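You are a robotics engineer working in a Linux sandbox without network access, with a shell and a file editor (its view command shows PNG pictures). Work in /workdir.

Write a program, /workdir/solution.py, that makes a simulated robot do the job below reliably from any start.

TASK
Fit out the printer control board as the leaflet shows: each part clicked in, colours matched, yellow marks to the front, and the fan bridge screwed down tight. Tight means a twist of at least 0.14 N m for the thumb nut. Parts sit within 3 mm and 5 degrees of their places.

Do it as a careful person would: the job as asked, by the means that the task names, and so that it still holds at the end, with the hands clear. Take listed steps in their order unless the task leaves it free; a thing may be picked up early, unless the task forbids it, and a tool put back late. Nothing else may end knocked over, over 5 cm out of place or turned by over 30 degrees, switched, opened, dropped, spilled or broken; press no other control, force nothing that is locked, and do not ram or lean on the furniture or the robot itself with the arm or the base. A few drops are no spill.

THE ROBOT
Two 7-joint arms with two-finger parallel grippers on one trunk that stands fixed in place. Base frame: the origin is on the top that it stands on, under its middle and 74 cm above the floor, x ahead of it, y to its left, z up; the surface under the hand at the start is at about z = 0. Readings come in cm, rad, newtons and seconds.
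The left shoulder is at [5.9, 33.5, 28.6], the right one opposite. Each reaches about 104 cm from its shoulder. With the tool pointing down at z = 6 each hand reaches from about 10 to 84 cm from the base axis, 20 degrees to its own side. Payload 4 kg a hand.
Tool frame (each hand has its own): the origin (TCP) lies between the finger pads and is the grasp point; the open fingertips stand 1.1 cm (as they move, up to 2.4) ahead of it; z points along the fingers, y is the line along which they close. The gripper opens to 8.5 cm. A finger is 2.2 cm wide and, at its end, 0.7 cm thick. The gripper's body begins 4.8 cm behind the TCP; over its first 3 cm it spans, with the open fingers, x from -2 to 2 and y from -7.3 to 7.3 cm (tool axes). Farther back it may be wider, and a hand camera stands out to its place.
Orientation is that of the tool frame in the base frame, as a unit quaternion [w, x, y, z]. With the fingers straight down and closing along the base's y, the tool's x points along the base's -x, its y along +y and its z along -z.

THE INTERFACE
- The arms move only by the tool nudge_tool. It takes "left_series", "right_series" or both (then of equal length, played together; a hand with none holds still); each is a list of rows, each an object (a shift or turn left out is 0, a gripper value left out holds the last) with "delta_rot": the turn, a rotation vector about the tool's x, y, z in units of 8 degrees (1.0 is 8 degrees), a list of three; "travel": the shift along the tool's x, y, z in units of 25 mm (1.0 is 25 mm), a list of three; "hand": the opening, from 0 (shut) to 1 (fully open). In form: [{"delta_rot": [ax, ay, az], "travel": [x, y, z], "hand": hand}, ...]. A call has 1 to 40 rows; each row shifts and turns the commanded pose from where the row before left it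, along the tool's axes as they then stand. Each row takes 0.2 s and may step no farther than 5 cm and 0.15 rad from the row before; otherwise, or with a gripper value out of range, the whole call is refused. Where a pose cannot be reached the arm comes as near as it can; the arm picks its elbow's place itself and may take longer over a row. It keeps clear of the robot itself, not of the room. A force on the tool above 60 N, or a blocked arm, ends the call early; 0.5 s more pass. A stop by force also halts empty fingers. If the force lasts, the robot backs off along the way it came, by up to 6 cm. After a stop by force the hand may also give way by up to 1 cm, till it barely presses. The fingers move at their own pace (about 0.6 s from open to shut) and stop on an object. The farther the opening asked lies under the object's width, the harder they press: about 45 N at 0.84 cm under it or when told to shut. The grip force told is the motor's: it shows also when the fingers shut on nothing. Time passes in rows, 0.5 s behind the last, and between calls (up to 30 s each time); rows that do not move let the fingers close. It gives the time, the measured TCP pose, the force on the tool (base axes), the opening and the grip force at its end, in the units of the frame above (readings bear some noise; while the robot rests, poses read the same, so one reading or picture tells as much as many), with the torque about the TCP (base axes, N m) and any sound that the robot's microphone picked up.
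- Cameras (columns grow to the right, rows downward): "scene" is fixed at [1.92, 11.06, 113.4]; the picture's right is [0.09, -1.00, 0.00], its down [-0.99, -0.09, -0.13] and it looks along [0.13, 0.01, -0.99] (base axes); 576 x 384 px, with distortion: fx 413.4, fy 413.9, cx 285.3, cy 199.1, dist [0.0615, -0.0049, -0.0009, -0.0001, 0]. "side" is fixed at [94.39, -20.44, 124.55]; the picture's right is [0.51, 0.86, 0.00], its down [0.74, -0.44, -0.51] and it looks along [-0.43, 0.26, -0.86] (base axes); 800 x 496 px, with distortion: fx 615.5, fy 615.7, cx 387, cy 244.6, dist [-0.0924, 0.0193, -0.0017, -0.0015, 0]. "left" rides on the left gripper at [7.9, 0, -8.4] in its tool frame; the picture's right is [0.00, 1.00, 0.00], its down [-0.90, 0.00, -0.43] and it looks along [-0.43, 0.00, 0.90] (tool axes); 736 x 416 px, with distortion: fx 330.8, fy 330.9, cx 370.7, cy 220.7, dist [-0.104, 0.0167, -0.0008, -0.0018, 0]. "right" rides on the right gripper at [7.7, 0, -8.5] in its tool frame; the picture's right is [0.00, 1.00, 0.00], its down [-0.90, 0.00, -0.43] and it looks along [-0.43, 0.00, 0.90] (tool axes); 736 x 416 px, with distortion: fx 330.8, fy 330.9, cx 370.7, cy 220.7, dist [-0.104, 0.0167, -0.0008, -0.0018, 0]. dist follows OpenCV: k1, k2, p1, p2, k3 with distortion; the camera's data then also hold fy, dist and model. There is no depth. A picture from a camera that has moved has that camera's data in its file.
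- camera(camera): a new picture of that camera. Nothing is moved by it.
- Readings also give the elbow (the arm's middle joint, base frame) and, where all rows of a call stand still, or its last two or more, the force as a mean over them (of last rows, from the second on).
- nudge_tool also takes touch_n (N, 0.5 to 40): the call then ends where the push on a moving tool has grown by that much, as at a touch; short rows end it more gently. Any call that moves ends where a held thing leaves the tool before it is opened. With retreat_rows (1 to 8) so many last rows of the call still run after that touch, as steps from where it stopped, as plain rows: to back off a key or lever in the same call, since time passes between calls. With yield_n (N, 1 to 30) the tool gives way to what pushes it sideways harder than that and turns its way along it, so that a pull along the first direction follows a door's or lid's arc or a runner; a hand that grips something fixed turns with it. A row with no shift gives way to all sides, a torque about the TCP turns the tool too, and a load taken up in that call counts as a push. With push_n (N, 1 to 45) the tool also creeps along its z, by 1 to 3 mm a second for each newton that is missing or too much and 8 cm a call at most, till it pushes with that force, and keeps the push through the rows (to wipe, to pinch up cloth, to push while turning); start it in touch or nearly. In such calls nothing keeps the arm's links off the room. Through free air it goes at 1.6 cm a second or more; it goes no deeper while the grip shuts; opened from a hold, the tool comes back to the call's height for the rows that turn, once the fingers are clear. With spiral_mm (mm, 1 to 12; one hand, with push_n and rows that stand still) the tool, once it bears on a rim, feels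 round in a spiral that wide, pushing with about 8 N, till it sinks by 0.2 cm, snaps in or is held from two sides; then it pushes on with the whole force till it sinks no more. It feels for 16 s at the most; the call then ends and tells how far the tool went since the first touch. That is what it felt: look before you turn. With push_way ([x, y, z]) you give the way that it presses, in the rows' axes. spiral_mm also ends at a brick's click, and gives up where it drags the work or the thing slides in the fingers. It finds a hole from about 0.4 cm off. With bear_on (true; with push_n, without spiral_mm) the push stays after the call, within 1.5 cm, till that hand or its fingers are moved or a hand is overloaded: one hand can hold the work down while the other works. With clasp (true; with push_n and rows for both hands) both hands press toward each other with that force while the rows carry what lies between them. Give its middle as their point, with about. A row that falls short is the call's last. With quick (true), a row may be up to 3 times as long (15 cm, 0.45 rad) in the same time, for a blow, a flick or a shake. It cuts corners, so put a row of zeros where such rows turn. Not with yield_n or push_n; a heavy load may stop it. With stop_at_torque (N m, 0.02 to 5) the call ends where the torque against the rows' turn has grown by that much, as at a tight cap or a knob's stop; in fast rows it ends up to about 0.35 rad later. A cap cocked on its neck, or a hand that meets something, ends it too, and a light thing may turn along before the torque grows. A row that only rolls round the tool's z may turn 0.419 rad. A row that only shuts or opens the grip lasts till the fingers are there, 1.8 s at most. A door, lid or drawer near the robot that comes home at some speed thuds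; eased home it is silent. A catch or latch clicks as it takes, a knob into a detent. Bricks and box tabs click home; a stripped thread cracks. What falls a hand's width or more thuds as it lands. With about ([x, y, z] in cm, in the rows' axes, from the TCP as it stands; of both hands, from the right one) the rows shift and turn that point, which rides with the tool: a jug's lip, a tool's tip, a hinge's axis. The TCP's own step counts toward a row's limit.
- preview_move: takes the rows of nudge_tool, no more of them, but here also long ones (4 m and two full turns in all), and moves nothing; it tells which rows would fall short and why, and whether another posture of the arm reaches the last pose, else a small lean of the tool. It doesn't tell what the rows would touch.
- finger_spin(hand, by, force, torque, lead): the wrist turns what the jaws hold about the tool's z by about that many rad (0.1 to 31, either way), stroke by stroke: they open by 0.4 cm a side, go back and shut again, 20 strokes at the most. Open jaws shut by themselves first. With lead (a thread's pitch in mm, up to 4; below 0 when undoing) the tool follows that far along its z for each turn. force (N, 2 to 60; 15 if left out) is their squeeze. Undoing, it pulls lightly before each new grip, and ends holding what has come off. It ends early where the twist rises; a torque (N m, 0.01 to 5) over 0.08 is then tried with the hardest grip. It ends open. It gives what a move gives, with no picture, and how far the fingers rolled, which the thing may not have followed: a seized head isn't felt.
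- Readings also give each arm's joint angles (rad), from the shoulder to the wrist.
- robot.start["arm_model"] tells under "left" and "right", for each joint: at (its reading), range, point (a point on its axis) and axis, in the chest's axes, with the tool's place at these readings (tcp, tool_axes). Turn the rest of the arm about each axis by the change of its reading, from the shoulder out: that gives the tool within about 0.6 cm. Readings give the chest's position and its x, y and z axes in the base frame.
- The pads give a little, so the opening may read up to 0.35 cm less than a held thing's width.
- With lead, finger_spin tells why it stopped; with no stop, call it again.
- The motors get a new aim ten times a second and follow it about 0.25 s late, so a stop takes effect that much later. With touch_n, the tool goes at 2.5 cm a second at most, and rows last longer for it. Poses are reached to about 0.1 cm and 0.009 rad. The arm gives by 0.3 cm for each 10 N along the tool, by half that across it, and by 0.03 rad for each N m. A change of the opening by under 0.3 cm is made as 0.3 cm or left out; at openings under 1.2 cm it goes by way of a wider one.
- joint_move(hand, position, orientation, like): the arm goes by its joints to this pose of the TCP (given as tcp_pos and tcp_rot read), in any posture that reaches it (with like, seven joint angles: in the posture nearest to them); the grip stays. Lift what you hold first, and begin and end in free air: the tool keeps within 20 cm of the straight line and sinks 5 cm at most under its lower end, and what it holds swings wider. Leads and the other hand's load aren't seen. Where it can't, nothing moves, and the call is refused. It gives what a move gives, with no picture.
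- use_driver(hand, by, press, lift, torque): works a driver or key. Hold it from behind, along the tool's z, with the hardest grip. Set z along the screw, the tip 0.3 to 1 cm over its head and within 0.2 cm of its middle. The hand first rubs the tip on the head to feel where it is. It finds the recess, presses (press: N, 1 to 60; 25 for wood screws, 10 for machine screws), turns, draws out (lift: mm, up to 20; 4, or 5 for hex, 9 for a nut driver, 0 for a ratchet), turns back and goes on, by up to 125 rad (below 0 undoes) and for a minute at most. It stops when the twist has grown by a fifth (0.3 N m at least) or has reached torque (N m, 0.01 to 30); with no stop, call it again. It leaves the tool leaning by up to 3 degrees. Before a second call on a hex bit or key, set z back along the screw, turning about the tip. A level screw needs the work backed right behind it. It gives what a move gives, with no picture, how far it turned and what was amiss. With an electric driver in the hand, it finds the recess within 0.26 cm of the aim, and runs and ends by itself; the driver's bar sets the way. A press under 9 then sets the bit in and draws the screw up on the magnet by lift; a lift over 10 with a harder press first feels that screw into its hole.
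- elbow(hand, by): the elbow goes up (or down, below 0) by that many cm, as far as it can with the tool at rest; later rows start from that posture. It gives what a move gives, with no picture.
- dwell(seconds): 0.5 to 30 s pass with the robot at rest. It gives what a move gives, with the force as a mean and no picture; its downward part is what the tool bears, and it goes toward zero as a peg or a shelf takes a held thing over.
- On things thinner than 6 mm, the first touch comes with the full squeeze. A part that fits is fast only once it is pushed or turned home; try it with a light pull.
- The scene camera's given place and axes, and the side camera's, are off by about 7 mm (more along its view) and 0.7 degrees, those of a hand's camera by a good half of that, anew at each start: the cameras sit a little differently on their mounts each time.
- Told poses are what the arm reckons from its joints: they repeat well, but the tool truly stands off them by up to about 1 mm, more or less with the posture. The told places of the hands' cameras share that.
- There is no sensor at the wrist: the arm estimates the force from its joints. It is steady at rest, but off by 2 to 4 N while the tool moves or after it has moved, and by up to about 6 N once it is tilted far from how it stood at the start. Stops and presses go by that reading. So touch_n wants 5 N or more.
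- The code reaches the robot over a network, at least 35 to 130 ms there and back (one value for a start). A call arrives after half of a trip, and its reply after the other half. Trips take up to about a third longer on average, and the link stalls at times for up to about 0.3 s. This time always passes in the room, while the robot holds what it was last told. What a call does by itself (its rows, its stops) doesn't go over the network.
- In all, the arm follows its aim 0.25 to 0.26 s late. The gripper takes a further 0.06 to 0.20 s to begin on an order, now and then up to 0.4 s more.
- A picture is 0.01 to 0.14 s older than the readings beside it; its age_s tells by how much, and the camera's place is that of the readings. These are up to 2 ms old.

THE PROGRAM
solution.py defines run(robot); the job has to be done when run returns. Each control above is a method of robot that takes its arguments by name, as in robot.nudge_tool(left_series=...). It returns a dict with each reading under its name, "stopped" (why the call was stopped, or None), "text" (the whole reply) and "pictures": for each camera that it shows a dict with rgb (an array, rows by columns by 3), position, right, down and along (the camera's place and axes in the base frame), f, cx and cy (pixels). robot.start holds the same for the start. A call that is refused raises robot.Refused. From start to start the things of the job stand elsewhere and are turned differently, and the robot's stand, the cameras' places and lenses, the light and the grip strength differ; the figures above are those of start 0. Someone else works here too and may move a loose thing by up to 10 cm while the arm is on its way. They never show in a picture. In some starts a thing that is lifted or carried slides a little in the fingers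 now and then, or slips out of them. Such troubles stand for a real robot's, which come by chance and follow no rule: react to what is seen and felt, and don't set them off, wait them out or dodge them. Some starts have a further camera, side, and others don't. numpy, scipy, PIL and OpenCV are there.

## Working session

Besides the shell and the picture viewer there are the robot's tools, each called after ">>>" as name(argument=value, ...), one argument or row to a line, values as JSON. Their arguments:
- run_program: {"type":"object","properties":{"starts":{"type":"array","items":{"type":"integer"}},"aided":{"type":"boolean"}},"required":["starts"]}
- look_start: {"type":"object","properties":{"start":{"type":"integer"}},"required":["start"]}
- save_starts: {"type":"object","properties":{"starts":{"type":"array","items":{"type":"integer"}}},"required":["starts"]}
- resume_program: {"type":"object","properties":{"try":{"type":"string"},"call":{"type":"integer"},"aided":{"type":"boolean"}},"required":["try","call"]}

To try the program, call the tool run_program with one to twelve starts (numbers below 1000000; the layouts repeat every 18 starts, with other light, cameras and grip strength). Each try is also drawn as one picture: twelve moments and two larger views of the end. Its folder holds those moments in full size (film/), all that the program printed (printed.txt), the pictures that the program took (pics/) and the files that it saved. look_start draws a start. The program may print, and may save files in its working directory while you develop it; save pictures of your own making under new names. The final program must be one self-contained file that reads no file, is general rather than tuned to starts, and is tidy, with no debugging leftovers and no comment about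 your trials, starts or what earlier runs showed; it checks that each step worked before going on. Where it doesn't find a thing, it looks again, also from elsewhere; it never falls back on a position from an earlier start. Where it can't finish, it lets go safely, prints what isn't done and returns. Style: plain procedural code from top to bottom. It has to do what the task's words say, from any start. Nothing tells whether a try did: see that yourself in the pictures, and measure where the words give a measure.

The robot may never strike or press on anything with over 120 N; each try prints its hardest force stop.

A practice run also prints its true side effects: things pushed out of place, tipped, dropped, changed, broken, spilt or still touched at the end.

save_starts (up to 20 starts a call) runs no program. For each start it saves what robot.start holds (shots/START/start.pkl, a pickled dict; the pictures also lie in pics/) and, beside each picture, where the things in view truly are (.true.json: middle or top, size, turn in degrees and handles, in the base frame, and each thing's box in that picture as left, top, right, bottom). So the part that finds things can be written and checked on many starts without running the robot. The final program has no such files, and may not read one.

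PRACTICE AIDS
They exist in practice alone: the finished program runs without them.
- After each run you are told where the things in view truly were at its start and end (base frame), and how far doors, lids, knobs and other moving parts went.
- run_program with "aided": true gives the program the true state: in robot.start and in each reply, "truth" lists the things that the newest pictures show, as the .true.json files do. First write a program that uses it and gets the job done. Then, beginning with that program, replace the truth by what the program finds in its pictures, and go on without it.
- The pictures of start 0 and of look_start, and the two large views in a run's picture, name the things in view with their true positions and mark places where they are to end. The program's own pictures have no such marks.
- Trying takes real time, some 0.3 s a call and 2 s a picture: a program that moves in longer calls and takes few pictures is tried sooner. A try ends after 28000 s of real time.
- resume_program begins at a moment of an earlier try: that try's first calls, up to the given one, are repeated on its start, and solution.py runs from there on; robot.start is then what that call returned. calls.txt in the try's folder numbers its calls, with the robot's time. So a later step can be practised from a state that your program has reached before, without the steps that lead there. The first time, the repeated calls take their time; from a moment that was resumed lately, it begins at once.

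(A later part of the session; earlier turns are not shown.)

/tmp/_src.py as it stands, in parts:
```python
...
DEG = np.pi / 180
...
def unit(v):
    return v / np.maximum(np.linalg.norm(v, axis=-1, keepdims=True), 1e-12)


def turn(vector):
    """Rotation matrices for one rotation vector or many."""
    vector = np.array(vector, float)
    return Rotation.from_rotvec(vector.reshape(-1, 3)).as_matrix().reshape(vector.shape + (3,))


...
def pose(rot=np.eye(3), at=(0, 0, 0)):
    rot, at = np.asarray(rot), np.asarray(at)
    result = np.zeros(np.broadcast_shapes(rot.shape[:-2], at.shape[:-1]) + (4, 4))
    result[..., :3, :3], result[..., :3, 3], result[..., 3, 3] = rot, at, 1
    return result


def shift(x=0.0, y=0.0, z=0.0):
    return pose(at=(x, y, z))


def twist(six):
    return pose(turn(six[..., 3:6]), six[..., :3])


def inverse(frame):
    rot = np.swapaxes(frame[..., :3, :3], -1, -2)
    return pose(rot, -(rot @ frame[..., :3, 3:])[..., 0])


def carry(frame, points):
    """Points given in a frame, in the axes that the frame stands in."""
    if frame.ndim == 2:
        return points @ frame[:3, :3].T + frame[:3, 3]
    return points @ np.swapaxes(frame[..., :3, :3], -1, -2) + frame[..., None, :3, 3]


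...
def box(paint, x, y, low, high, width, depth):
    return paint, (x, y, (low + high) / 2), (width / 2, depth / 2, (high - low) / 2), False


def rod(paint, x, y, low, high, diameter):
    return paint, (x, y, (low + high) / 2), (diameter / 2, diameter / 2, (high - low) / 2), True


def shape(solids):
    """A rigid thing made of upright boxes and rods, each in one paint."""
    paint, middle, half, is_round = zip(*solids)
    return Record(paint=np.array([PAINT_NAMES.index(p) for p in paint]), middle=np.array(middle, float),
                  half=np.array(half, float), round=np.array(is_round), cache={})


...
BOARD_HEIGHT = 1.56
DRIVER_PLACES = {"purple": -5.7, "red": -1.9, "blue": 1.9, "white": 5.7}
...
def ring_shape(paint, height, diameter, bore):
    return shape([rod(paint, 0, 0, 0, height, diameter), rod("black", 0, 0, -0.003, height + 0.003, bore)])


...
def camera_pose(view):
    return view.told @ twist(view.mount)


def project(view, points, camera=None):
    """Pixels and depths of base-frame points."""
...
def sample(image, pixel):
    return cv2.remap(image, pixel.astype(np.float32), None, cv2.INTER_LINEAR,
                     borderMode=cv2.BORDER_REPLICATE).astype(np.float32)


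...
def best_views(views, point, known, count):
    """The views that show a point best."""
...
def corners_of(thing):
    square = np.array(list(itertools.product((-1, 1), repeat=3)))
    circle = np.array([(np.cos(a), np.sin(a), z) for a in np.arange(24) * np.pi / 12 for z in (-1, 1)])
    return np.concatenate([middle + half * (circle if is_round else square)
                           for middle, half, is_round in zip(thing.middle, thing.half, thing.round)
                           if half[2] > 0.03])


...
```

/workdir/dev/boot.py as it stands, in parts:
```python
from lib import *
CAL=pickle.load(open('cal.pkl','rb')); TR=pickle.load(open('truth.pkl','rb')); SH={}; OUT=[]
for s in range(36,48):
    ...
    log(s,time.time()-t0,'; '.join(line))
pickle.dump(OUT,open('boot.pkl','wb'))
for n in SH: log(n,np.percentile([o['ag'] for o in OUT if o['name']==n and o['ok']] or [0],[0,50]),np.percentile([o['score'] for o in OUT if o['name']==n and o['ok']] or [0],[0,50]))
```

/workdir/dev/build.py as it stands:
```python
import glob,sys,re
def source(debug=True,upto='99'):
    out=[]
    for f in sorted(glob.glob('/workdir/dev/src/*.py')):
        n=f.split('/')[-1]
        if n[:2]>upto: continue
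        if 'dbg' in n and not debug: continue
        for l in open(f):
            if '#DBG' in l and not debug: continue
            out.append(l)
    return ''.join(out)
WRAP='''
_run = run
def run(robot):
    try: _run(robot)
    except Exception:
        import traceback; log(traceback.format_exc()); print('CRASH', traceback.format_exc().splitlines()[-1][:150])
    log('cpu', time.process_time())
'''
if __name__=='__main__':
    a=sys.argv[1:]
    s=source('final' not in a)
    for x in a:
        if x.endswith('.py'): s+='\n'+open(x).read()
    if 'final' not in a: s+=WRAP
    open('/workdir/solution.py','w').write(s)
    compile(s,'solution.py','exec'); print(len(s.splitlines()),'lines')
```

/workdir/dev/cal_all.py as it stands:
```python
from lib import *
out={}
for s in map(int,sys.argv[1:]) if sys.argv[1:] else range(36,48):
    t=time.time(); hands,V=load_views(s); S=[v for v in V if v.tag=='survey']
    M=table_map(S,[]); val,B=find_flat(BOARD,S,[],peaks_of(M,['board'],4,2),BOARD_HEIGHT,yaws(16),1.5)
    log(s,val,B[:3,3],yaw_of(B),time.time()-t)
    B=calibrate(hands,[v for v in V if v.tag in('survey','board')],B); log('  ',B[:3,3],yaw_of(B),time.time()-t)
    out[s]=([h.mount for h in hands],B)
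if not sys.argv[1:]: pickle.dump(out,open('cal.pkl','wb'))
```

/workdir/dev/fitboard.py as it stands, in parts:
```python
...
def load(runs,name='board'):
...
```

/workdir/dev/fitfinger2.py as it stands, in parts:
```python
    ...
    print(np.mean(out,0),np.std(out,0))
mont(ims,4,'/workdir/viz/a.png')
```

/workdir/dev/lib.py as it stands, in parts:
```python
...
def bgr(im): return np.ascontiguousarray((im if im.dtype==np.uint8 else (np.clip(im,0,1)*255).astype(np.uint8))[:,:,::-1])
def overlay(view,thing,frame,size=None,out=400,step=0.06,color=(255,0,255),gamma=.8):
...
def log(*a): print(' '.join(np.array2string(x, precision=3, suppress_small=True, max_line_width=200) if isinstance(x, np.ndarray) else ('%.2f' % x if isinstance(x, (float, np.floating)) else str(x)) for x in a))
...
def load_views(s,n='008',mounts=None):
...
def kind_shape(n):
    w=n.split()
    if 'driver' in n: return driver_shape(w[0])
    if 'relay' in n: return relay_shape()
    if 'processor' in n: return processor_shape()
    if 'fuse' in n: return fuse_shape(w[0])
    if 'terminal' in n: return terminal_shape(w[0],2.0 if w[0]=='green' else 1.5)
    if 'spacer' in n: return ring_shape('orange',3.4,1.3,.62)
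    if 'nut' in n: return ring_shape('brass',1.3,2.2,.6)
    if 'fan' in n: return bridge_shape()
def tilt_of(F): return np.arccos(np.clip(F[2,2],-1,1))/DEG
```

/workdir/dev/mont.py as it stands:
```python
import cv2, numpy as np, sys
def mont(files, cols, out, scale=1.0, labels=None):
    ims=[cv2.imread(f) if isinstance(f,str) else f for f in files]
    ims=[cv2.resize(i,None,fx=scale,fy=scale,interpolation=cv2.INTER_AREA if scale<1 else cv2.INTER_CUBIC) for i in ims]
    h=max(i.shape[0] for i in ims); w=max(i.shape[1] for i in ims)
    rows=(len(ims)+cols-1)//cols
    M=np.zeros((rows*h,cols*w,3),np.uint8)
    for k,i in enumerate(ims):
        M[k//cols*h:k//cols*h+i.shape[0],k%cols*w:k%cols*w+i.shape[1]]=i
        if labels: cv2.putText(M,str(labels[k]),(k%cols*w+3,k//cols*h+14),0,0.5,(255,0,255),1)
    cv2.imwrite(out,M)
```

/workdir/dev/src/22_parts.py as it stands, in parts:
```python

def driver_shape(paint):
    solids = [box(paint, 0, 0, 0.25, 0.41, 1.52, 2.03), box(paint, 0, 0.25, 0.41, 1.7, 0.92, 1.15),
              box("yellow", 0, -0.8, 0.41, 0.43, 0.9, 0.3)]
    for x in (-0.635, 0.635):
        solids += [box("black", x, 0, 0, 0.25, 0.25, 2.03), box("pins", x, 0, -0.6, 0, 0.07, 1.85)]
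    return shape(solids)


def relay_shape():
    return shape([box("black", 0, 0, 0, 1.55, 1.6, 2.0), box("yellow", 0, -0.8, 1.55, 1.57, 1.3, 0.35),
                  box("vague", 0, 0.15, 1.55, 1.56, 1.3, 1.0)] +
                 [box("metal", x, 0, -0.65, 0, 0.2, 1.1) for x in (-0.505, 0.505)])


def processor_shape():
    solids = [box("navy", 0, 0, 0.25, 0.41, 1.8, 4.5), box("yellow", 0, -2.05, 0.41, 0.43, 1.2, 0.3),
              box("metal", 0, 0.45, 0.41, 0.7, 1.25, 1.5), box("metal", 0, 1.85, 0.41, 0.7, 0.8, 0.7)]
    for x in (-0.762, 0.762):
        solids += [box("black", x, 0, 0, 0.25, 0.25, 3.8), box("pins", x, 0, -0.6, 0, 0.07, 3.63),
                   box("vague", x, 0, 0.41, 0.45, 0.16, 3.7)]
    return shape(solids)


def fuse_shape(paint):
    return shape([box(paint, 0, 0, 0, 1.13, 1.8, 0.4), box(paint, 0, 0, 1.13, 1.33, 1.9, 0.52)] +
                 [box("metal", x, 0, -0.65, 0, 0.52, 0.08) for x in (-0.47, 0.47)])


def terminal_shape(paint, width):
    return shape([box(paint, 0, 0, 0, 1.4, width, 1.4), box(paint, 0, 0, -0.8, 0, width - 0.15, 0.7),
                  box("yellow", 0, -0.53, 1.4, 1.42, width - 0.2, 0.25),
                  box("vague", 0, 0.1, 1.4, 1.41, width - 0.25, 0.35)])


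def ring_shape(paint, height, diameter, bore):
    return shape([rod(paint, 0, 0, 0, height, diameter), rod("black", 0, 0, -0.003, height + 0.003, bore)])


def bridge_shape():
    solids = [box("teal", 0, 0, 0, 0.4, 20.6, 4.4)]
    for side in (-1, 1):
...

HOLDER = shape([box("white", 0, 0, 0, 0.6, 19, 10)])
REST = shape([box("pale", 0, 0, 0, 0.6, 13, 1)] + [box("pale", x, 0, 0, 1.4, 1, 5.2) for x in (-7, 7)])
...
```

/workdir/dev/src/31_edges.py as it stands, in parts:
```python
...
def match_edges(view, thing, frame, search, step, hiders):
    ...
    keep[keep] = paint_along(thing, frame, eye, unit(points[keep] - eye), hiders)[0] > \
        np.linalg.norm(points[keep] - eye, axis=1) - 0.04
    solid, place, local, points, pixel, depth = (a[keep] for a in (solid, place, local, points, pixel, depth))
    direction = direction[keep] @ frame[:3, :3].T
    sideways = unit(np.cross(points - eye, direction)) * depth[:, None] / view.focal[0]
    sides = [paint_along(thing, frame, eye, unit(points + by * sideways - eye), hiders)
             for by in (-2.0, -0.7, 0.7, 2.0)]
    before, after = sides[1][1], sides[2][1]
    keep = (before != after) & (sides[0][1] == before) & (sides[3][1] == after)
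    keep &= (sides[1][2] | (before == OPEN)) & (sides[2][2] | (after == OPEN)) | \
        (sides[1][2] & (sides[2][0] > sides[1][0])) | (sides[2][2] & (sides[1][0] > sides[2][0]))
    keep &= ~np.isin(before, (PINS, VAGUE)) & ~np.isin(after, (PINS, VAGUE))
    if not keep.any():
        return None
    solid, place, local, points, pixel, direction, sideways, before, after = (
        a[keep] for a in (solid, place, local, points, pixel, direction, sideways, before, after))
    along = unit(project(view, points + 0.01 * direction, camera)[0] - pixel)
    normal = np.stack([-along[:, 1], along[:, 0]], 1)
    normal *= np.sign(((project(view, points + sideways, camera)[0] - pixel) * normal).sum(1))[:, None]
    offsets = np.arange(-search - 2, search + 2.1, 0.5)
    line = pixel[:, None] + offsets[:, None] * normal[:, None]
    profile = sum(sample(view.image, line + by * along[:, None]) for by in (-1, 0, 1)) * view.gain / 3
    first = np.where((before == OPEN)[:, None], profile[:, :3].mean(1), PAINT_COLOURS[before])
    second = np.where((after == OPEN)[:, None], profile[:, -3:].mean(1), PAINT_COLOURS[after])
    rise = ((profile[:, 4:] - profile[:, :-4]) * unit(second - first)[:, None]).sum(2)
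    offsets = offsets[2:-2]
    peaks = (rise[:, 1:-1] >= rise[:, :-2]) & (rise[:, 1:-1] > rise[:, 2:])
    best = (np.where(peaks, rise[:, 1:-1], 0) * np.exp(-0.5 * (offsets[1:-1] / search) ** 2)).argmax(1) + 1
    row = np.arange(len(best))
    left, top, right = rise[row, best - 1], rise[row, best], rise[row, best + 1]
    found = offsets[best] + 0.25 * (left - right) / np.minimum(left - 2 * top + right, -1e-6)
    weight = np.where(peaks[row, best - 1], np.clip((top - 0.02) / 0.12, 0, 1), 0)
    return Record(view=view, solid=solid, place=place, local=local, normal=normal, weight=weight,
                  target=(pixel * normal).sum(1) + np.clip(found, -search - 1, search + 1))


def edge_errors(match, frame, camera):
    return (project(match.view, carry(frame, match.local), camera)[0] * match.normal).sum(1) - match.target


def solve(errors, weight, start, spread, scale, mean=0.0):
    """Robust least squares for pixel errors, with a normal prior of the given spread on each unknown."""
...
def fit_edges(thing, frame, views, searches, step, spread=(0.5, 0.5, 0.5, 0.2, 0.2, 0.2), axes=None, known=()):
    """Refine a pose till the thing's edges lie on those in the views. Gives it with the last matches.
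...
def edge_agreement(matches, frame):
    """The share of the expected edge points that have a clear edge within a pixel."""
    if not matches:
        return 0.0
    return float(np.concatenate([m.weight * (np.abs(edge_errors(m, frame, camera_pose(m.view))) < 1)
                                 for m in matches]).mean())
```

```bash
cd /workdir/dev; python3 - <<'E'
p='/workdir/dev/src/31_edges.py'; s=open(p).read()
s=s.replace('''    keep = (before != after) & (sides[0][1] == before) & (sides[3][1] == after)
''','''    bend = np.minimum(sides[0][0], 999) + np.minimum(sides[3][0], 999) - 2 * np.linalg.norm(points - eye, axis=1)
    crease = sides[1][2] & sides[2][2] & (np.abs(bend) > 2 * depth / view.focal[0])
    keep = ((before != after) | crease) & (sides[0][1] == before) & (sides[3][1] == after)
''')
s=s.replace('''    rise = ((profile[:, 4:] - profile[:, :-4]) * unit(second - first)[:, None]).sum(2)
''','''    crease = before == after
    rise = ((profile[:, 4:] - profile[:, :-4]) * unit(second - first * ~crease[:, None])[:, None]).sum(2)
    rise[crease] = np.abs(rise[crease])
''')
s=s.replace("normal=normal, weight=weight,","normal=normal, weight=weight, crease=crease,")
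s=s.replace('''    return float(np.concatenate([m.weight * (np.abs(edge_errors(m, frame, camera_pose(m.view))) < 1)
                                 for m in matches]).mean())''','''    agree = np.concatenate([(m.weight * (np.abs(edge_errors(m, frame, camera_pose(m.view))) < 1))[~m.crease]
                            for m in matches])
    return float(agree.sum() / (len(agree) + 1))''')
open(p,'w').write(s)
E
cat > fitdims.py <<'E'
from lib import *
CAL=pickle.load(open('cal.pkl','rb')); OUT=pickle.load(open('boot.pkl','rb')); TR=pickle.load(open('truth.pkl','rb'))
def drv(n,p):
    c=n.split()[0]
    s=[box(c,0,0,p.h,p.t,p.w,p.l),box(c,0,p.sy,p.t,p.top,p.sw,p.sl),box('yellow',0,p.yy,p.t,p.t+.02,p.yw,p.yl)]
    for x in (-.635,.635): s+=[box('black',x,0,0,p.h,p.hw,p.hl),box('pins',x,0,-.6,0,.07,1.85)]
    return shape(s)
def rel(n,p): return shape([box('black',0,0,0,p.h,p.w,p.l),box('yellow',0,p.yy,p.h,p.h+.02,p.yw,p.yl),box('vague',0,.15,p.h,p.h+.01,1.3,1.0)]+[box('metal',x*p.px,0,-p.ph,0,p.pw,p.pl) for x in(-1,1)])
def pro(n,p):
    s=[box('navy',0,0,.25,p.t,p.w,p.l),box('yellow',0,p.yy,p.t,p.t+.02,p.yw,p.yl),box('metal',0,p.cy,p.t,p.ch,p.cw,p.cl),box('metal',0,p.uy,p.t,p.uh,p.uw,p.ul)]
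    for x in(-.762,.762): s+=[box('black',x,p.hy,0,.25,.25,p.hl),box('pins',x,p.hy,-.6,0,.07,p.hl-.2),box('vague',x,p.hy,p.t,p.t+.04,.16,p.hl-.1)]
    return shape(s)
def fus(n,p):
    c=n.split()[0]; return shape([box(c,0,0,0,p.h,p.w,p.t),box(c,0,0,p.h,p.top,p.cw,p.ct)]+[box('metal',x*p.bx,0,-p.bh,0,p.bw,.08) for x in(-1,1)])
def ter(n,p):
    c=n.split()[0]; w=p.w-(0 if c=='green' else p.dw)
    return shape([box(c,0,0,0,p.h,w,p.l),box(c,0,p.py,-p.ph,0,w-p.pw,p.pl),box('yellow',0,p.yy,p.h,p.h+.02,w-p.yw,p.yl),box('vague',0,.1,p.h,p.h+.01,w-.25,.35)])
def bri(n,p):
    s=[box('teal',0,0,0,p.t,p.l,p.w)]
    for k in(-1,1): s+=[box('black',k*p.fx,0,p.t,p.h,p.f,p.f),rod('white',k*p.fx,0,p.h,p.h+.01,p.hub),rod('black',k*p.hx,0,-.003,p.t+.003,p.hd)]
    return shape(s)
K={'driver':(drv,dict(h=.25,t=.41,w=1.52,l=2.03,sy=.25,top=1.7,sw=.92,sl=1.15,yy=-.8,yw=.9,yl=.3,hw=.25,hl=2.03)),
'relay':(rel,dict(h=1.55,w=1.6,l=2.,yy=-.8,yw=1.3,yl=.35,px=.505,ph=.65,pw=.2,pl=1.1)),
'processor':(pro,dict(t=.41,w=1.8,l=4.5,yy=-2.05,yw=1.2,yl=.3,cy=.45,ch=.7,cw=1.25,cl=1.5,uy=1.85,uh=.7,uw=.8,ul=.7,hy=0,hl=3.8)),
'fuse':(fus,dict(h=1.13,w=1.8,t=.4,top=1.33,cw=1.9,ct=.52,bx=.47,bh=.65,bw=.52)),
'terminal':(ter,dict(w=2.,dw=.5,h=1.4,l=1.4,py=0,ph=.8,pw=.15,pl=.7,yy=-.53,yw=.2,yl=.25)),
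'spacer':(lambda n,p:ring_shape('orange',p.h,p.d,p.b),dict(h=3.4,d=1.3,b=.62)),
'nut':(lambda n,p:ring_shape('brass',p.h,p.d,p.b),dict(h=1.3,d=2.2,b=.6)),
'fan':(bri,dict(t=.4,l=20.6,w=4.4,fx=3.8,h=1.4,f=4.,hub=1.3,hx=9.2,hd=.62))}
VS={}
for s in range(36,48):
    V=load_views(s,mounts=CAL[s][0])[1]
    for o in OUT:
        if o['s']==s: o['V']=[V[k] for k in o['views'] if np.linalg.norm(V[k].told[:3,3]-o['F'][:3,3])<27]
for key in sys.argv[1:] or K:
    fn,p0=K[key]; names=list(p0); x=np.array([p0[k] for k in names]); x0=x.copy()
    I=[o for o in OUT if key in o['name'] and o['ok'] and len(o['V'])>=2]
    for it,search in enumerate((3,3,2,2,2)):
        A=np.diag(np.full(len(x),1/.05**2)); b=A@(x-x0); res=[]
        for o in I:
            th=fn(o['name'],Record(**dict(zip(names,x))))
            F,ms=fit_edges(th,o['F'],o['V'],(search,),.06 if key!='fan' else .2); o['F']=F; o['th']=th
            def err(v):
                t=fn(o['name'],Record(**dict(zip(names,v[6:])))); G=F@twist(v[:6])
                return np.concatenate([(project(m.view,carry(G,t.middle[m.solid]+t.half[m.solid]*m.place))[0]*m.normal).sum(1)-m.target for m in ms])
            v=np.r_[np.zeros(6),x]; e=err(v); J=np.stack([(err(v+1e-4*d)-e)/1e-4 for d in np.eye(len(v))],1)
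            w=np.concatenate([m.weight for m in ms])/(1+(e/.8)**2)**2; H=J.T@(w[:,None]*J); g=J.T@(w*e); H[:6,:6]+=np.eye(6)*10
            S=H[6:,:6]@np.linalg.inv(H[:6,:6]); A+=H[6:,6:]-S@H[:6,6:]; b+=g[6:]-S@g[:6]; res.append(edge_agreement(ms,F))
        x=x-np.linalg.solve(A,b)
    log(key,len(I),np.mean(res),' '.join('%s=%.3f(%d)'%(k,v,1000*sd) for k,v,sd in zip(names,x,np.sqrt(np.diag(np.linalg.inv(A))))))
    log('   tilts',np.array([tilt_of(o['F']) for o in I]).round()[:14],'low',np.array([carry(o['F'],corners_of(o['th']))[:,2].min() for o in I]).round(2)[:14])
    VS[key]=[overlay(o['V'][0],o['th'],o['F'],out=250,step=.08) for o in I[::max(1,len(I)//5)][:5]]
mont(sum(VS.values(),[]),5,'/workdir/viz/a.png')
E
python3 fitdims.py 2>&1 | cut -c1-400
```

```text
driver 37 0.75 h=0.221(3) t=0.392(3) w=1.473(7) l=2.025(3) sy=0.251(1) top=1.684(3) sw=0.874(6) sl=1.196(1) yy=-0.834(6) yw=0.978(33) yl=0.298(12) hw=0.201(6) hl=2.027(3)
   tilts [104. 104. 104. 103. 103. 102. 104. 104. 103. 103. 104. 103. 104. 106.] low [-0.01 -0.08 -0.    0.07  0.03 -0.04  0.2  -0.02  0.01  0.05  0.06 -0.06 -0.11 -0.05]
relay 9 0.83 h=1.556(2) w=1.537(8) l=1.955(2) yy=-0.773(6) yw=1.392(29) yl=0.307(12) px=0.509(4) ph=0.668(3) pw=0.039(9) pl=1.013(4)
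   tilts [89. 89. 91. 90. 89. 90. 90. 89. 88.] low [-0.03  0.02 -0.09  0.   -0.1  -0.01 -0.02 -0.05  0.05]
processor 5 0.87 t=0.523(12) w=1.770(6) l=4.369(5) yy=-2.009(3) yw=1.229(6) yl=0.323(3) cy=0.586(3) ch=0.740(14) cw=1.201(29) cl=1.564(4) uy=1.906(4) uh=0.678(17) uw=0.734(6) ul=0.687(6) hy=-0.012(12) hl=3.812(22)
   tilts [3. 1. 2. 2. 2.] low [-0.1  -0.2  -0.12 -0.11 -0.09]
fuse 18 0.86 h=1.112(5) w=1.837(3) t=0.279(7) top=1.289(2) cw=1.866(6) ct=0.449(8) bx=0.458(1) bh=0.647(2) bw=0.517(2)
   tilts [99. 87. 85. 83. 61. 87. 88. 87. 89. 88. 87. 88. 89. 57.] low [ 0.23  0.02  0.02  0.14 -0.06 -0.02 -0.01 -0.07 -0.16 -0.17 -0.   -0.01 -0.01  0.03]
terminal 17 0.68 w=2.014(2) dw=0.518(3) h=1.357(2) l=1.315(7) py=0.018(4) ph=0.824(2) pw=0.182(3) pl=0.504(8) yy=-0.478(14) yw=0.198(35) yl=0.259(23)
   tilts [89. 88. 88. 87. 89. 89. 90. 90. 89. 88. 89. 89. 92. 89.] low [-0.   -0.03  0.03 -0.01  0.05  0.01  0.03  0.63  0.59 -0.01 -0.07  0.01 -0.13  0.04]
spacer 22 0.73 h=3.270(11) d=1.281(2) b=0.601(2)
   tilts [4. 1. 0. 4. 2. 1. 0. 1. 1. 0. 1. 1. 0. 0.] low [0.03 0.03 0.06 0.03 0.02 0.04 0.67 0.05 0.08 0.67 0.04 0.05 0.   0.01]
nut 9 0.52 h=1.227(17) d=2.164(3) b=0.596(4)
   tilts [1. 2. 4. 4. 1. 1. 3. 2. 6.] low [ 0.58 -0.01 -0.02 -0.02  0.12  0.03  0.07 -0.01  0.02]
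fan 11 0.90 t=0.359(5) l=20.592(4) w=4.388(2) fx=3.805(1) h=1.342(5) f=3.967(1) hub=1.347(2) hx=9.208(4) hd=0.689(5)
   tilts [ 2.  0.  0.  2.  0.  5.  0. 30. 21.  8.  0.] low [ 0.05  1.38  1.3  -0.01  1.35 -0.   -0.15 -0.01 -0.07 -0.05  1.39]
```

View /workdir/viz/a.png

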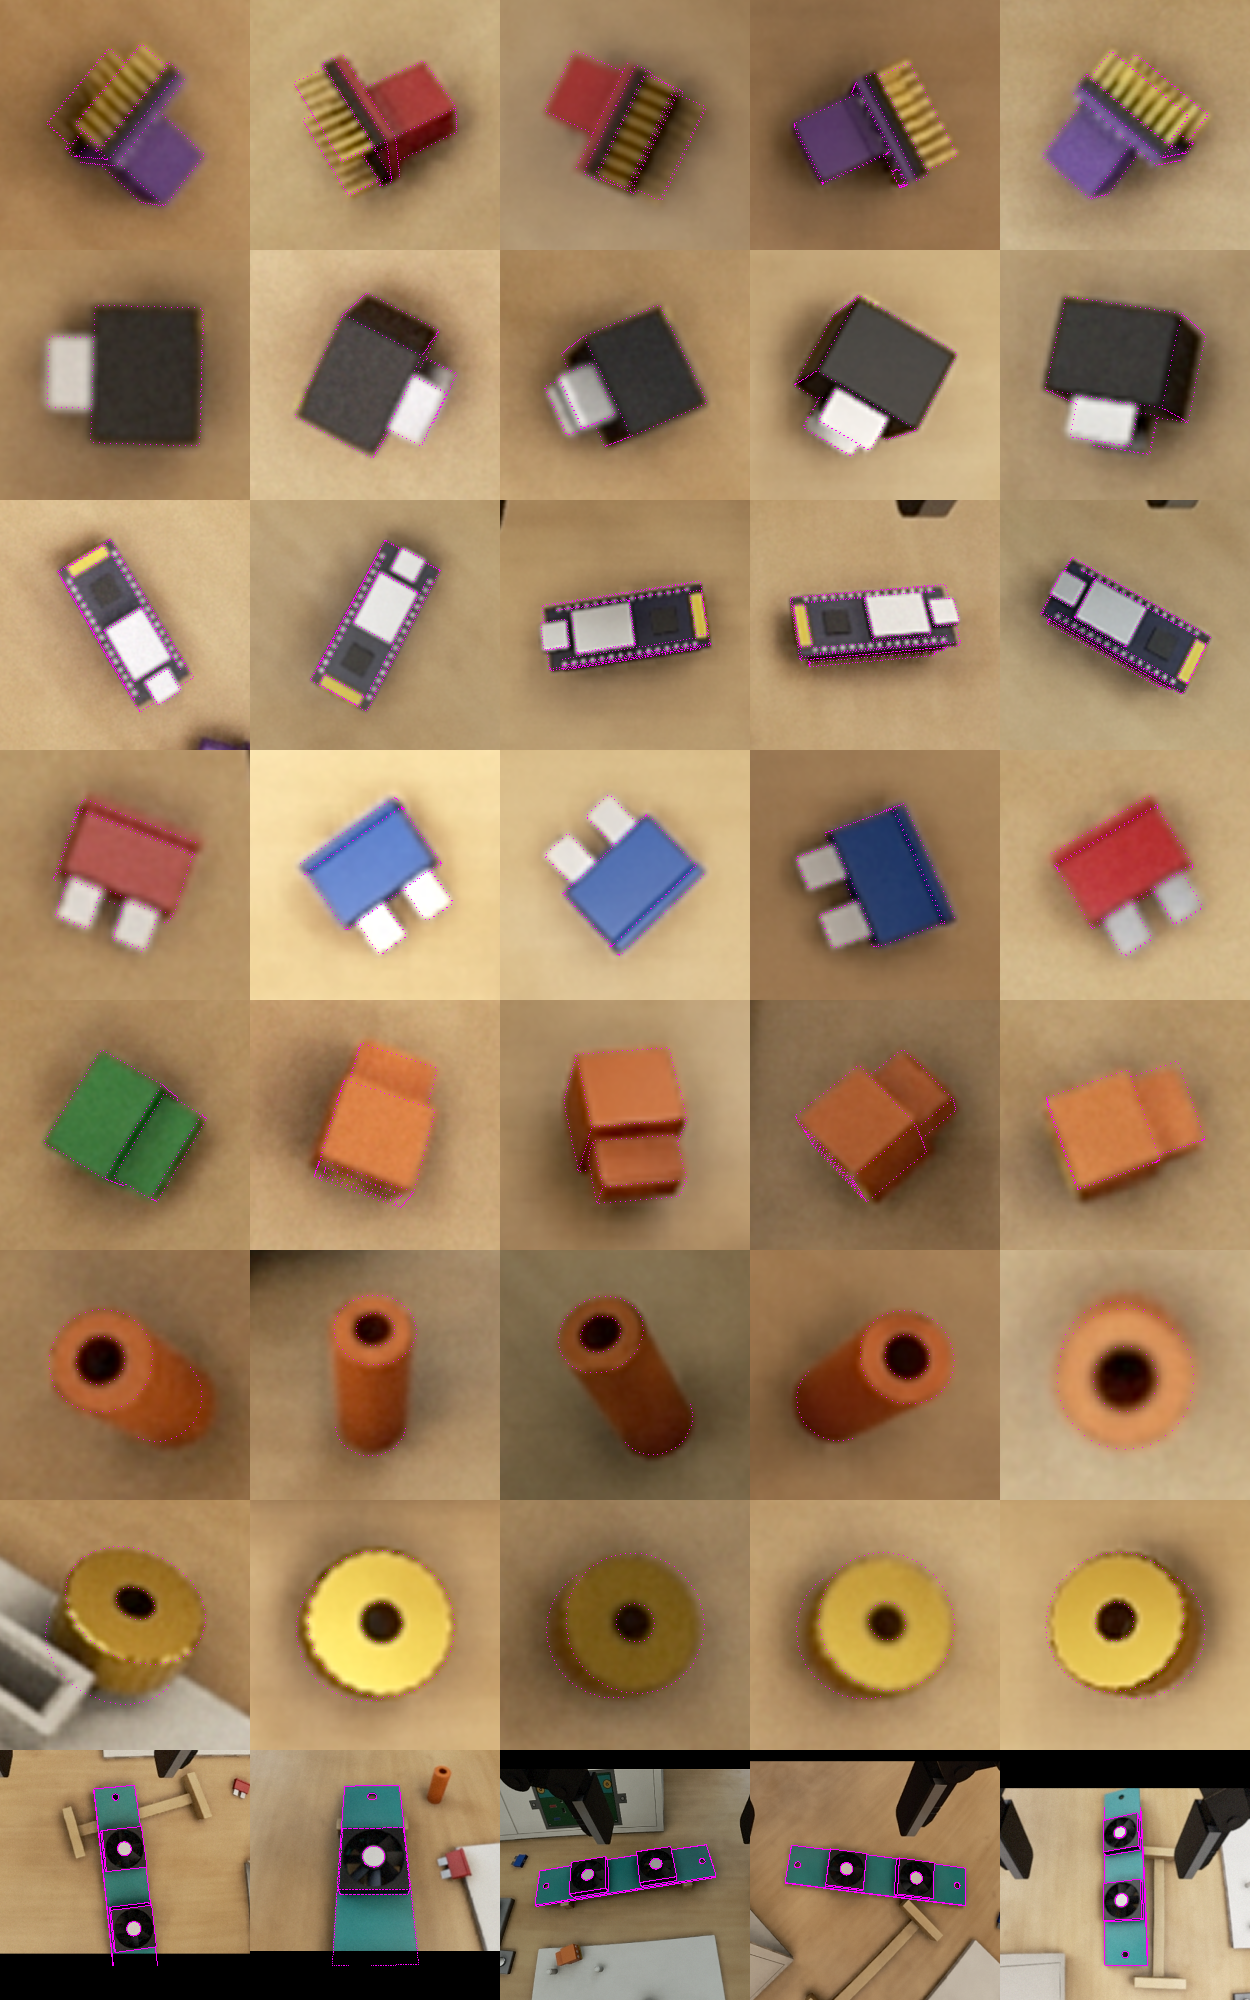

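```bash
cd /workdir/dev; cp src/31_edges.py /tmp/31.bak; python3 - <<'E'
p='/workdir/dev/src/31_edges.py'; s=open(p).read()
s=s.replace('''    rise = ((profile[:, 4:] - profile[:, :-4]) * unit''','''    profile = profile ** 2 / (profile.max(1, keepdims=True) + profile.min(1, keepdims=True) + 0.01)
    rise = ((profile[:, 4:] - profile[:, :-4]) * unit''')
open(p,'w').write(s)
E
sed -i "s#'/workdir/viz/a.png'#'/workdir/viz/d.png'#" fitdims.py; python3 fitdims.py 2>&1 | grep -v tilts | cut -c1-400
```

```text
driver 37 0.73 h=0.252(2) t=0.402(2) w=1.529(7) l=2.063(3) sy=0.254(1) top=1.694(2) sw=0.938(6) sl=1.196(1) yy=-0.844(6) yw=0.981(38) yl=0.303(12) hw=0.253(6) hl=2.053(3)
relay 9 0.84 h=1.583(2) w=1.565(8) l=1.981(2) yy=-0.782(6) yw=1.396(30) yl=0.310(12) px=0.509(5) ph=0.644(3) pw=0.036(8) pl=0.984(4)
processor 5 0.86 t=0.500(14) w=1.787(6) l=4.404(6) yy=-2.005(4) yw=1.201(6) yl=0.303(6) cy=0.599(3) ch=0.749(15) cw=1.158(10) cl=1.528(5) uy=1.922(4) uh=0.709(16) uw=0.697(6) ul=0.650(6) hy=-0.000(13) hl=3.831(23)
fuse 18 0.86 h=1.121(6) w=1.856(3) t=0.372(7) top=1.303(2) cw=1.905(6) ct=0.523(8) bx=0.460(1) bh=0.629(2) bw=0.491(2)
terminal 17 0.67 w=2.031(2) dw=0.538(3) h=1.371(2) l=1.396(7) py=0.012(4) ph=0.827(2) pw=0.182(4) pl=0.586(8) yy=-0.506(14) yw=0.222(34) yl=0.271(24)
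spacer 22 0.73 h=3.358(10) d=1.284(2) b=0.647(2)
nut 9 0.53 h=1.274(17) d=2.161(4) b=0.651(4)
fan 11 0.89 t=0.365(5) l=20.630(4) w=4.421(2) fx=3.804(1) h=1.354(5) f=3.996(1) hub=1.289(2) hx=9.207(4) hd=0.740(5)
```

```bash
cd /workdir/dev; python3 - <<'E'
p='/workdir/dev/src/22_parts.py'; s=open(p).read()
s=s[s.index("HOLDER ="):]
s='''

def driver_shape(paint):
    solids = [box(paint, 0, 0, 0.25, 0.41, 1.52, 2.04), box(paint, 0, 0.25, 0.41, 1.7, 0.92, 1.2),
              box("yellow", 0, -0.84, 0.41, 0.43, 1.0, 0.3)]
    for x in (-0.635, 0.635):
        solids += [box("black", x, 0, 0, 0.25, 0.25, 2.04), box("pins", x, 0, -0.6, 0, 0.07, 1.85)]
    return shape(solids)


def relay_shape():
    return shape([box("black", 0, 0, 0, 1.6, 1.58, 1.99), box("yellow", 0, -0.78, 1.6, 1.62, 1.4, 0.3),
                  box("vague", 0, 0.15, 1.6, 1.61, 1.3, 1.0)] +
                 [box("metal", x, 0, -0.63, 0, 0.06, 1.0) for x in (-0.505, 0.505)])


def processor_shape():
    solids = [box("navy", 0, 0, 0.25, 0.41, 1.8, 4.4), box("yellow", 0, -2.0, 0.41, 0.43, 1.2, 0.3),
              box("metal", 0, 0.6, 0.41, 0.68, 1.18, 1.53), box("metal", 0, 1.92, 0.41, 0.66, 0.7, 0.65)]
    for x in (-0.762, 0.762):
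        solids += [box("black", x, 0, 0, 0.25, 0.25, 3.81), box("pins", x, 0, -0.6, 0, 0.07, 3.63),
                   box("vague", x, 0, 0.41, 0.45, 0.16, 3.7)]
    return shape(solids)


def fuse_shape(paint):
    return shape([box(paint, 0, 0, 0, 1.12, 1.85, 0.38), box(paint, 0, 0, 1.12, 1.3, 1.91, 0.51)] +
                 [box("metal", x, 0, -0.64, 0, 0.5, 0.07) for x in (-0.46, 0.46)])


def terminal_shape(paint, width):
    return shape([box(paint, 0, 0, 0, 1.39, width, 1.4), box(paint, 0, 0, -0.81, 0, width - 0.18, 0.6),
                  box("yellow", 0, -0.52, 1.39, 1.41, width - 0.2, 0.27),
                  box("vague", 0, 0.1, 1.39, 1.4, width - 0.25, 0.35)])


def ring_shape(paint, height, diameter):
    return shape([rod(paint, 0, 0, 0, height, diameter), rod("black", 0, 0, -0.003, height + 0.003, 0.65)])


def bridge_shape():
    solids = [box("teal", 0, 0, 0, 0.4, 20.6, 4.4)]
    for side in (-1, 1):
        solids += [box("black", side * 3.8, 0, 0.4, 1.4, 4, 4), rod("white", side * 3.8, 0, 1.4, 1.41, 1.3),
                   rod("black", side * 9.2, 0, -0.003, 0.403, 0.74)]
    return shape(solids)


'''+s
open(p,'w').write(s)
p='/workdir/dev/lib.py'; s=open(p).read()
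s=s.replace("2.0 if w[0]=='green' else 1.5","2.03 if w[0]=='green' else 1.51").replace("3.4,1.3,.62)","3.4,1.3)").replace("1.3,2.2,.6)","1.3,2.18)")
s+='''
def ortho(v,F,x,y,z,res=.04):
    g=np.stack(np.meshgrid(np.arange(*x,res),np.arange(y[1],y[0],-res),[z]),-1)[:,:,0]
    return bgr(sample(v.image,project(v,carry(F,g))[0]).astype(np.uint8))
'''
open(p,'w').write(s)
p='/workdir/dev/fitdims.py'; s=open(p).read()
s=s.replace("ring_shape('orange',p.h,p.d,p.b)","ring_shape('orange',p.h,p.d)").replace("ring_shape('brass',p.h,p.d,p.b)","ring_shape('brass',p.h,p.d)")
open(p,'w').write(s)
E
cat > fitfurn.py <<'E'
from lib import *
CAL=pickle.load(open('cal.pkl','rb')); TR=pickle.load(open('truth.pkl','rb'))
def hold(p):
    s=[box('white',0,0,0,p.t,p.l,p.w)]
    for k in '1234':
        d=vars(p); s+=[box('white',d['x'+k],p.y,p.t,d['h'+k],d['l'+k],d['w'+k]),box('grey',d['x'+k],p.y,p.t,d['h'+k]+.003,d['l'+k]-p.wall*2,d['w'+k]-p.wall*2)]
    return shape(s+[rod('white',x,p.py,p.t,p.ph,p.pd) for x in (p.p1,p.p2)])
def rest(p): return shape([box('pale',0,0,0,p.t,2*p.x-p.b,p.s)]+[box('pale',k*p.x,0,0,p.h,p.b,p.w) for k in(-1,1)])
def leaf(p): return shape([box('white',0,.2,0,p.h,p.w,.4)])
ims=[]
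for s in (41,43):
    V=load_views(s,mounts=CAL[s][0])[1]; g={t['name']:t for t in TR[s%18]}
    t=g['white parts holder']; F=pose(turn(t['yaw']*DEG*Z),t['centre'][:2]+[0])
    v=min(V,key=lambda v:np.linalg.norm(v.told[:2,3]-F[:2,3])+(v.tag=='survey')*8); ims.append(ortho(v,F,(-12,12),(-7,7),1.3))
    t=g['bridge rest']; F=pose(turn(t['yaw']*DEG*Z),t['centre'][:2]+[0])
    v=min(V,key=lambda v:np.linalg.norm(v.told[:2,3]-F[:2,3])+(v.tag=='survey')*8); ims.append(ortho(v,F,(-12,12),(-7,7),1.4))
    t=g['leaflet']; F=pose(turn(t['yaw']*DEG*Z),t['centre'][:2]+[0])
    for v in (V[3],):
        im=bgr(v.image).copy()
        for x in (-21,21):
            for y,z in ((-9.65,0),(9.65,0),(0,26.5),(5,26.5),(9.65,26.5)):
                cv2.circle(im,tuple(project(v,carry(F,np.array([x,y,z])))[0].astype(int).tolist()),3,(255,0,255),-1)
        ims.append(cv2.resize(im,(600,340)))
mont(ims,3,'/workdir/viz/a.png',.85)
E
python3 fitfurn.py
```

```text
(no output)
```

View /workdir/viz/a.png

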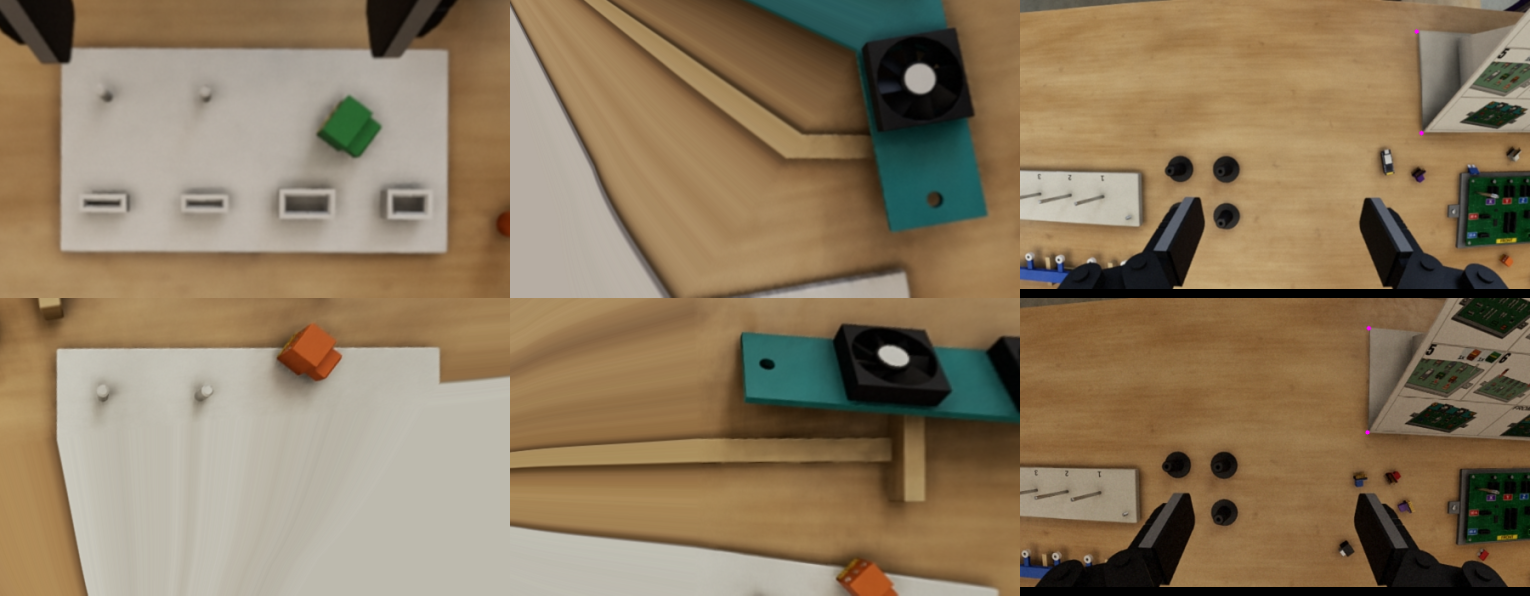

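```bash
cd /workdir/dev; python3 cal_all.py 2>&1 | grep '^   ' | tr '\n' ' '; cat > fitfurn.py <<'E'
from lib import *
CAL=pickle.load(open('cal.pkl','rb')); TR=pickle.load(open('truth.pkl','rb'))
def hold(p):
    s=[box('white',0,0,0,p.t,p.l,p.w)]
    for x,l,w,h in ((p.x1,p.l1,p.w1,p.h1),(p.x2,p.l1,p.w1,p.h1),(p.x3,p.l3,p.w3,p.h3),(p.x4,p.l4,p.w3,p.h3)):
        s+=[box('white',x,p.y,p.t,h,l,w),box('grey',x,p.y,p.t,h+.003,l-p.wall*2,w-p.wall*2)]
    return shape(s+[rod('white',x,p.py,p.t,1.8,.5) for x in (p.x1,p.x2)])
def rest(p): return shape([box('pale',0,0,0,p.t,2*p.x-p.b,p.s)]+[box('pale',k*p.x,0,0,p.h,p.b,p.w) for k in(-1,1)])
def leaf(p): return shape([box('white',0,.2,0,p.h,p.w,.4)])
def board(p):
    s=[box("board",0,0,-.16,0,p.l,p.w),box("vague",0,0,-1.0,-.16,20,12),box("grey",0,0,-BOARD_HEIGHT,-p.bt,p.bl,p.bw),box("vague",0,0,-BOARD_HEIGHT,-1.002,27.4,2.4),
       box("yellow",p.fx,p.fy,0,.004,p.fl,p.fw),box("green",p.gx,p.ty,0,p.th,p.gl,p.tw),box("black",p.gx,p.ty,0,p.th+.002,p.gl-p.wall*2,p.tw-p.wall*2),box("black",p.ox,p.ty,0,p.th+.002,p.ol-p.wall*2,p.tw-p.wall*2),box("orange",p.ox,p.ty,0,p.th,p.ol,p.tw)]
    for c,k in zip(DRIVER_PLACES,(-1.5,-.5,.5,1.5)):
        x=k*p.dp
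        s+=[box("black",x+a*p.dr,p.dy,0,p.dh,p.dw,p.dl) for a in(-1,1)]+[box("white" if c=="white" else "vague",x,p.ly,0,.004,p.ll,p.lw),rod("black",x,p.cy,0,p.ch,p.cd),rod("white",x,p.cy,p.ch,p.ch+.01,p.cd)]
    for a in(-1,1):
        s+=[box("black",p.px+a*p.pr,p.py,0,p.ph,p.pw,p.pl),box("black",p.rx+a*p.rr,p.ry,0,p.rh,p.rw,p.rl),box("black",p.ux,p.uy+a*p.ud,0,p.uh,p.ul,p.uw),box("vague",-9.2,-2.6+a*1.8,0,.004,2.04,1.15),rod("metal",a*p.sx,p.sy,0,p.sh,p.sd),rod("vague",a*12.7,0,-1.0,-.7,.95)]
    s+=[box("black",x,y,0,.1,w,d) for x,y,w,d in((-4.4,.2,.6,.5),(-4.4,-2.2,.8,1.4),(6.2,.4,1.,.4),(7.8,-1.2,1.2,1.2))]
    return shape(s)
K={'white parts holder':(hold,dict(t=.6,l=19,w=10,x1=-7.1,x2=-2.35,x3=2.4,x4=7.1,y=-2.55,l1=2.2,w1=.85,h1=1.2,l3=2.55,w3=1.35,h3=1.45,l4=2.05,wall=.22,py=2.6)),
'bridge rest':(rest,dict(t=.6,x=7,b=1,s=1,h=1.4,w=5.2)),'leaflet':(leaf,dict(h=29.,w=42.)),
'board':(board,dict(l=21,w=13,bt=1.,bl=23,bw=14.6,fx=-1.4,fy=-5.94,fl=4.62,fw=.85,gx=3.4,ox=7.8,ty=-4.8,th=1.,gl=2.27,ol=1.77,tw=1.04,wall=.16,dp=3.8,dr=.635,dy=3.8,dh=.77,dw=.42,dl=2.24,ly=1.9,ll=2.04,lw=1.15,cy=5.8,ch=.7,cd=.58,px=-1.4,pr=.762,py=-2.2,ph=.78,pw=.43,pl=3.98,rx=3.,rr=.505,ry=-.8,rh=.72,rw=.52,rl=1.42,ux=-7.2,uy=-2.6,ud=1.8,uh=.66,ul=2.,uw=.62,sx=9.2,sy=3.8,sh=4.75,sd=.5))}
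II={k:[] for k in K}; ims=[]
for s in (36,38,39,40,41,42,43,46,47):
    V=load_views(s,mounts=CAL[s][0])[1]
    for v in V:
        if v.tag=='board': II['board'].append(dict(F=CAL[s][1],V=[v]))
    for t in TR[s%18]:
        if t['name'] in K:
            F=pose(turn(t['yaw']*DEG*Z),t['centre'][:2]+[0])
            if t['name']=='leaflet':
                F=F@shift(y=-9.65); vs=[v for v in V if v.tag=='survey']; th=leaf(Record(h=29,w=42))
                fits=[fit_edges(th,F@pose(turn(-a*DEG*X)),vs,(6,4,2),.6,(.1,.3,.1,.05,.002,.01)) for a in (18,23,28)]
                F=max(fits,key=lambda f:edge_agreement(f[1],f[0]))[0]
            else: vs=best_views(V,F[:3,3],[],6)
            II[t['name']].append(dict(F=F,V=vs,t=t))
for key in sys.argv[1:] or K:
    fn,p0=K[key]; names=list(p0); x=np.array([p0[k] for k in names],float); x0=x.copy(); I=II[key]
    for it,search in enumerate((4,3,2,2)):
        A=np.diag(np.full(len(x),1/(.05 if key!='leaflet' else 1)**2)); b=A@(x-x0); res=[]
        for o in I:
            th=fn(Record(**dict(zip(names,x))))
            F,ms=fit_edges(th,o['F'],o['V'],(search,),.15 if key!='leaflet' else .5); o['F']=F; o['th']=th
            if not ms: continue
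            def err(v):
                t=fn(Record(**dict(zip(names,v[6:])))); G=F@twist(v[:6])
                return np.concatenate([(project(m.view,carry(G,t.middle[m.solid]+t.half[m.solid]*m.place))[0]*m.normal).sum(1)-m.target for m in ms])
            v=np.r_[np.zeros(6),x]; e=err(v); J=np.stack([(err(v+1e-4*d)-e)/1e-4 for d in np.eye(len(v))],1)
            w=np.concatenate([m.weight for m in ms])/(1+(e/.8)**2)**2; H=J.T@(w[:,None]*J); g=J.T@(w*e); H[:6,:6]+=np.eye(6)*10
            S=H[6:,:6]@np.linalg.inv(H[:6,:6]); A+=H[6:,6:]-S@H[:6,6:]; b+=g[6:]-S@g[:6]; res.append(edge_agreement(ms,F))
        x=x-np.linalg.solve(A,b)
    log(key,len(I),np.mean(res),' '.join('%s=%.3f'%(k,v) for k,v in zip(names,x)))
    log('   tilts',np.array([tilt_of(o['F']) for o in I]).round(1)[:14],'z',np.array([o['F'][2,3] for o in I]).round(2)[:14])
    if key=='leaflet': log(np.array([(inverse(pose(turn(o['t']['yaw']*DEG*Z),o['t']['centre'][:2]+[0]))@o['F'])[1,3] for o in I]))
    ims+=[overlay(o['V'][0],o['th'],o['F'],out=400,step=.15) for o in I[:3]]
mont(ims,3,'/workdir/viz/a.png')
E
python3 fitfurn.py | cut -c1-700
```

```text
   [35.35  14.061  1.563] -90.02 9.87    [25.26  18.98   1.562] -90.06 9.90    [35.265 13.955  1.563] -89.96 8.70    [35.294 -6.052  1.565] -89.94 8.96    [30.291 18.886  1.562] -89.88 9.60    [35.352  3.949  1.563] -89.96 10.55    [35.36  14.027  1.562] -90.06 9.88    [35.273  3.97   1.563] -89.99 10.48    [35.353  4.018  1.56 ] -90.02 5.81    [35.287  4.005  1.563] -89.96 10.55    [35.316  4.046  1.563] -89.97 10.89    [35.247 -5.949  1.563] -89.97 10.41 white parts holder 9 0.79 t=0.436 l=18.912 w=9.909 x1=-7.155 x2=-2.379 x3=2.404 x4=7.114 y=-2.595 l1=2.173 w1=0.801 h1=1.166 l3=2.568 w3=1.345 h3=1.384 l4=1.919 wall=0.210 py=2.577
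   tilts [0.2 0.2 0.1 0.4 0.2 0.5 0.1 0.1 0. ] z [ 0.05  0.05  0.11  0.11  0.09 -0.04  0.06  0.06  0.08]
bridge rest 9 0.40 t=0.263 x=7.005 b=0.923 s=1.098 h=1.178 w=5.116
   tilts [0.3 2.4 0.3 3.2 0.1 0.3 0.2 0.1 4.1] z [ 0.09  0.2   0.1   0.02  0.11  0.03  0.14  0.11 -0.12]
leaflet 9 0.92 h=29.010 w=41.914
   tilts [30.3 28.5 29.4 28.7 28.7 29.8 29.7 29.  29.6] z [0.69 0.52 0.72 0.44 0.66 0.5  0.71 0.7  0.63]
[-9.596 -9.652 -9.723 -9.651 -9.546 -9.583 -9.683 -9.667 -9.71 ]
board 72 0.67 l=21.026 w=13.034 bt=0.914 bl=22.983 bw=14.588 fx=-1.400 fy=-5.956 fl=4.580 fw=0.809 gx=3.394 ox=7.790 ty=-4.805 th=1.017 gl=2.297 ol=1.772 tw=1.063 wall=0.120 dp=3.798 dr=0.643 dy=3.793 dh=0.808 dw=0.478 dl=2.267 ly=1.887 ll=1.997 lw=1.096 cy=5.792 ch=0.724 cd=0.537 px=-1.396 pr=0.762 py=-2.203 ph=0.818 pw=0.493 pl=4.033 rx=2.998 rr=0.504 ry=-0.804 rh=0.823 rw=0.563 rl=1.478 ux=-7.189 uy=-2.606 ud=1.798 uh=0.855 ul=1.995 uw=0.653 sx=9.219 sy=3.834 sh=4.709 sd=0.514
   tilts [0.1 0.2 0.  0.  0.1 0.3 0.3 0.2 0.2 0.2 0.1 0.2 0.3 0.3] z [1.59 1.58 1.58 1.58 1.62 1.63 1.62 1.65 1.58 1.57 1.57 1.61 1.61 1.56]
```

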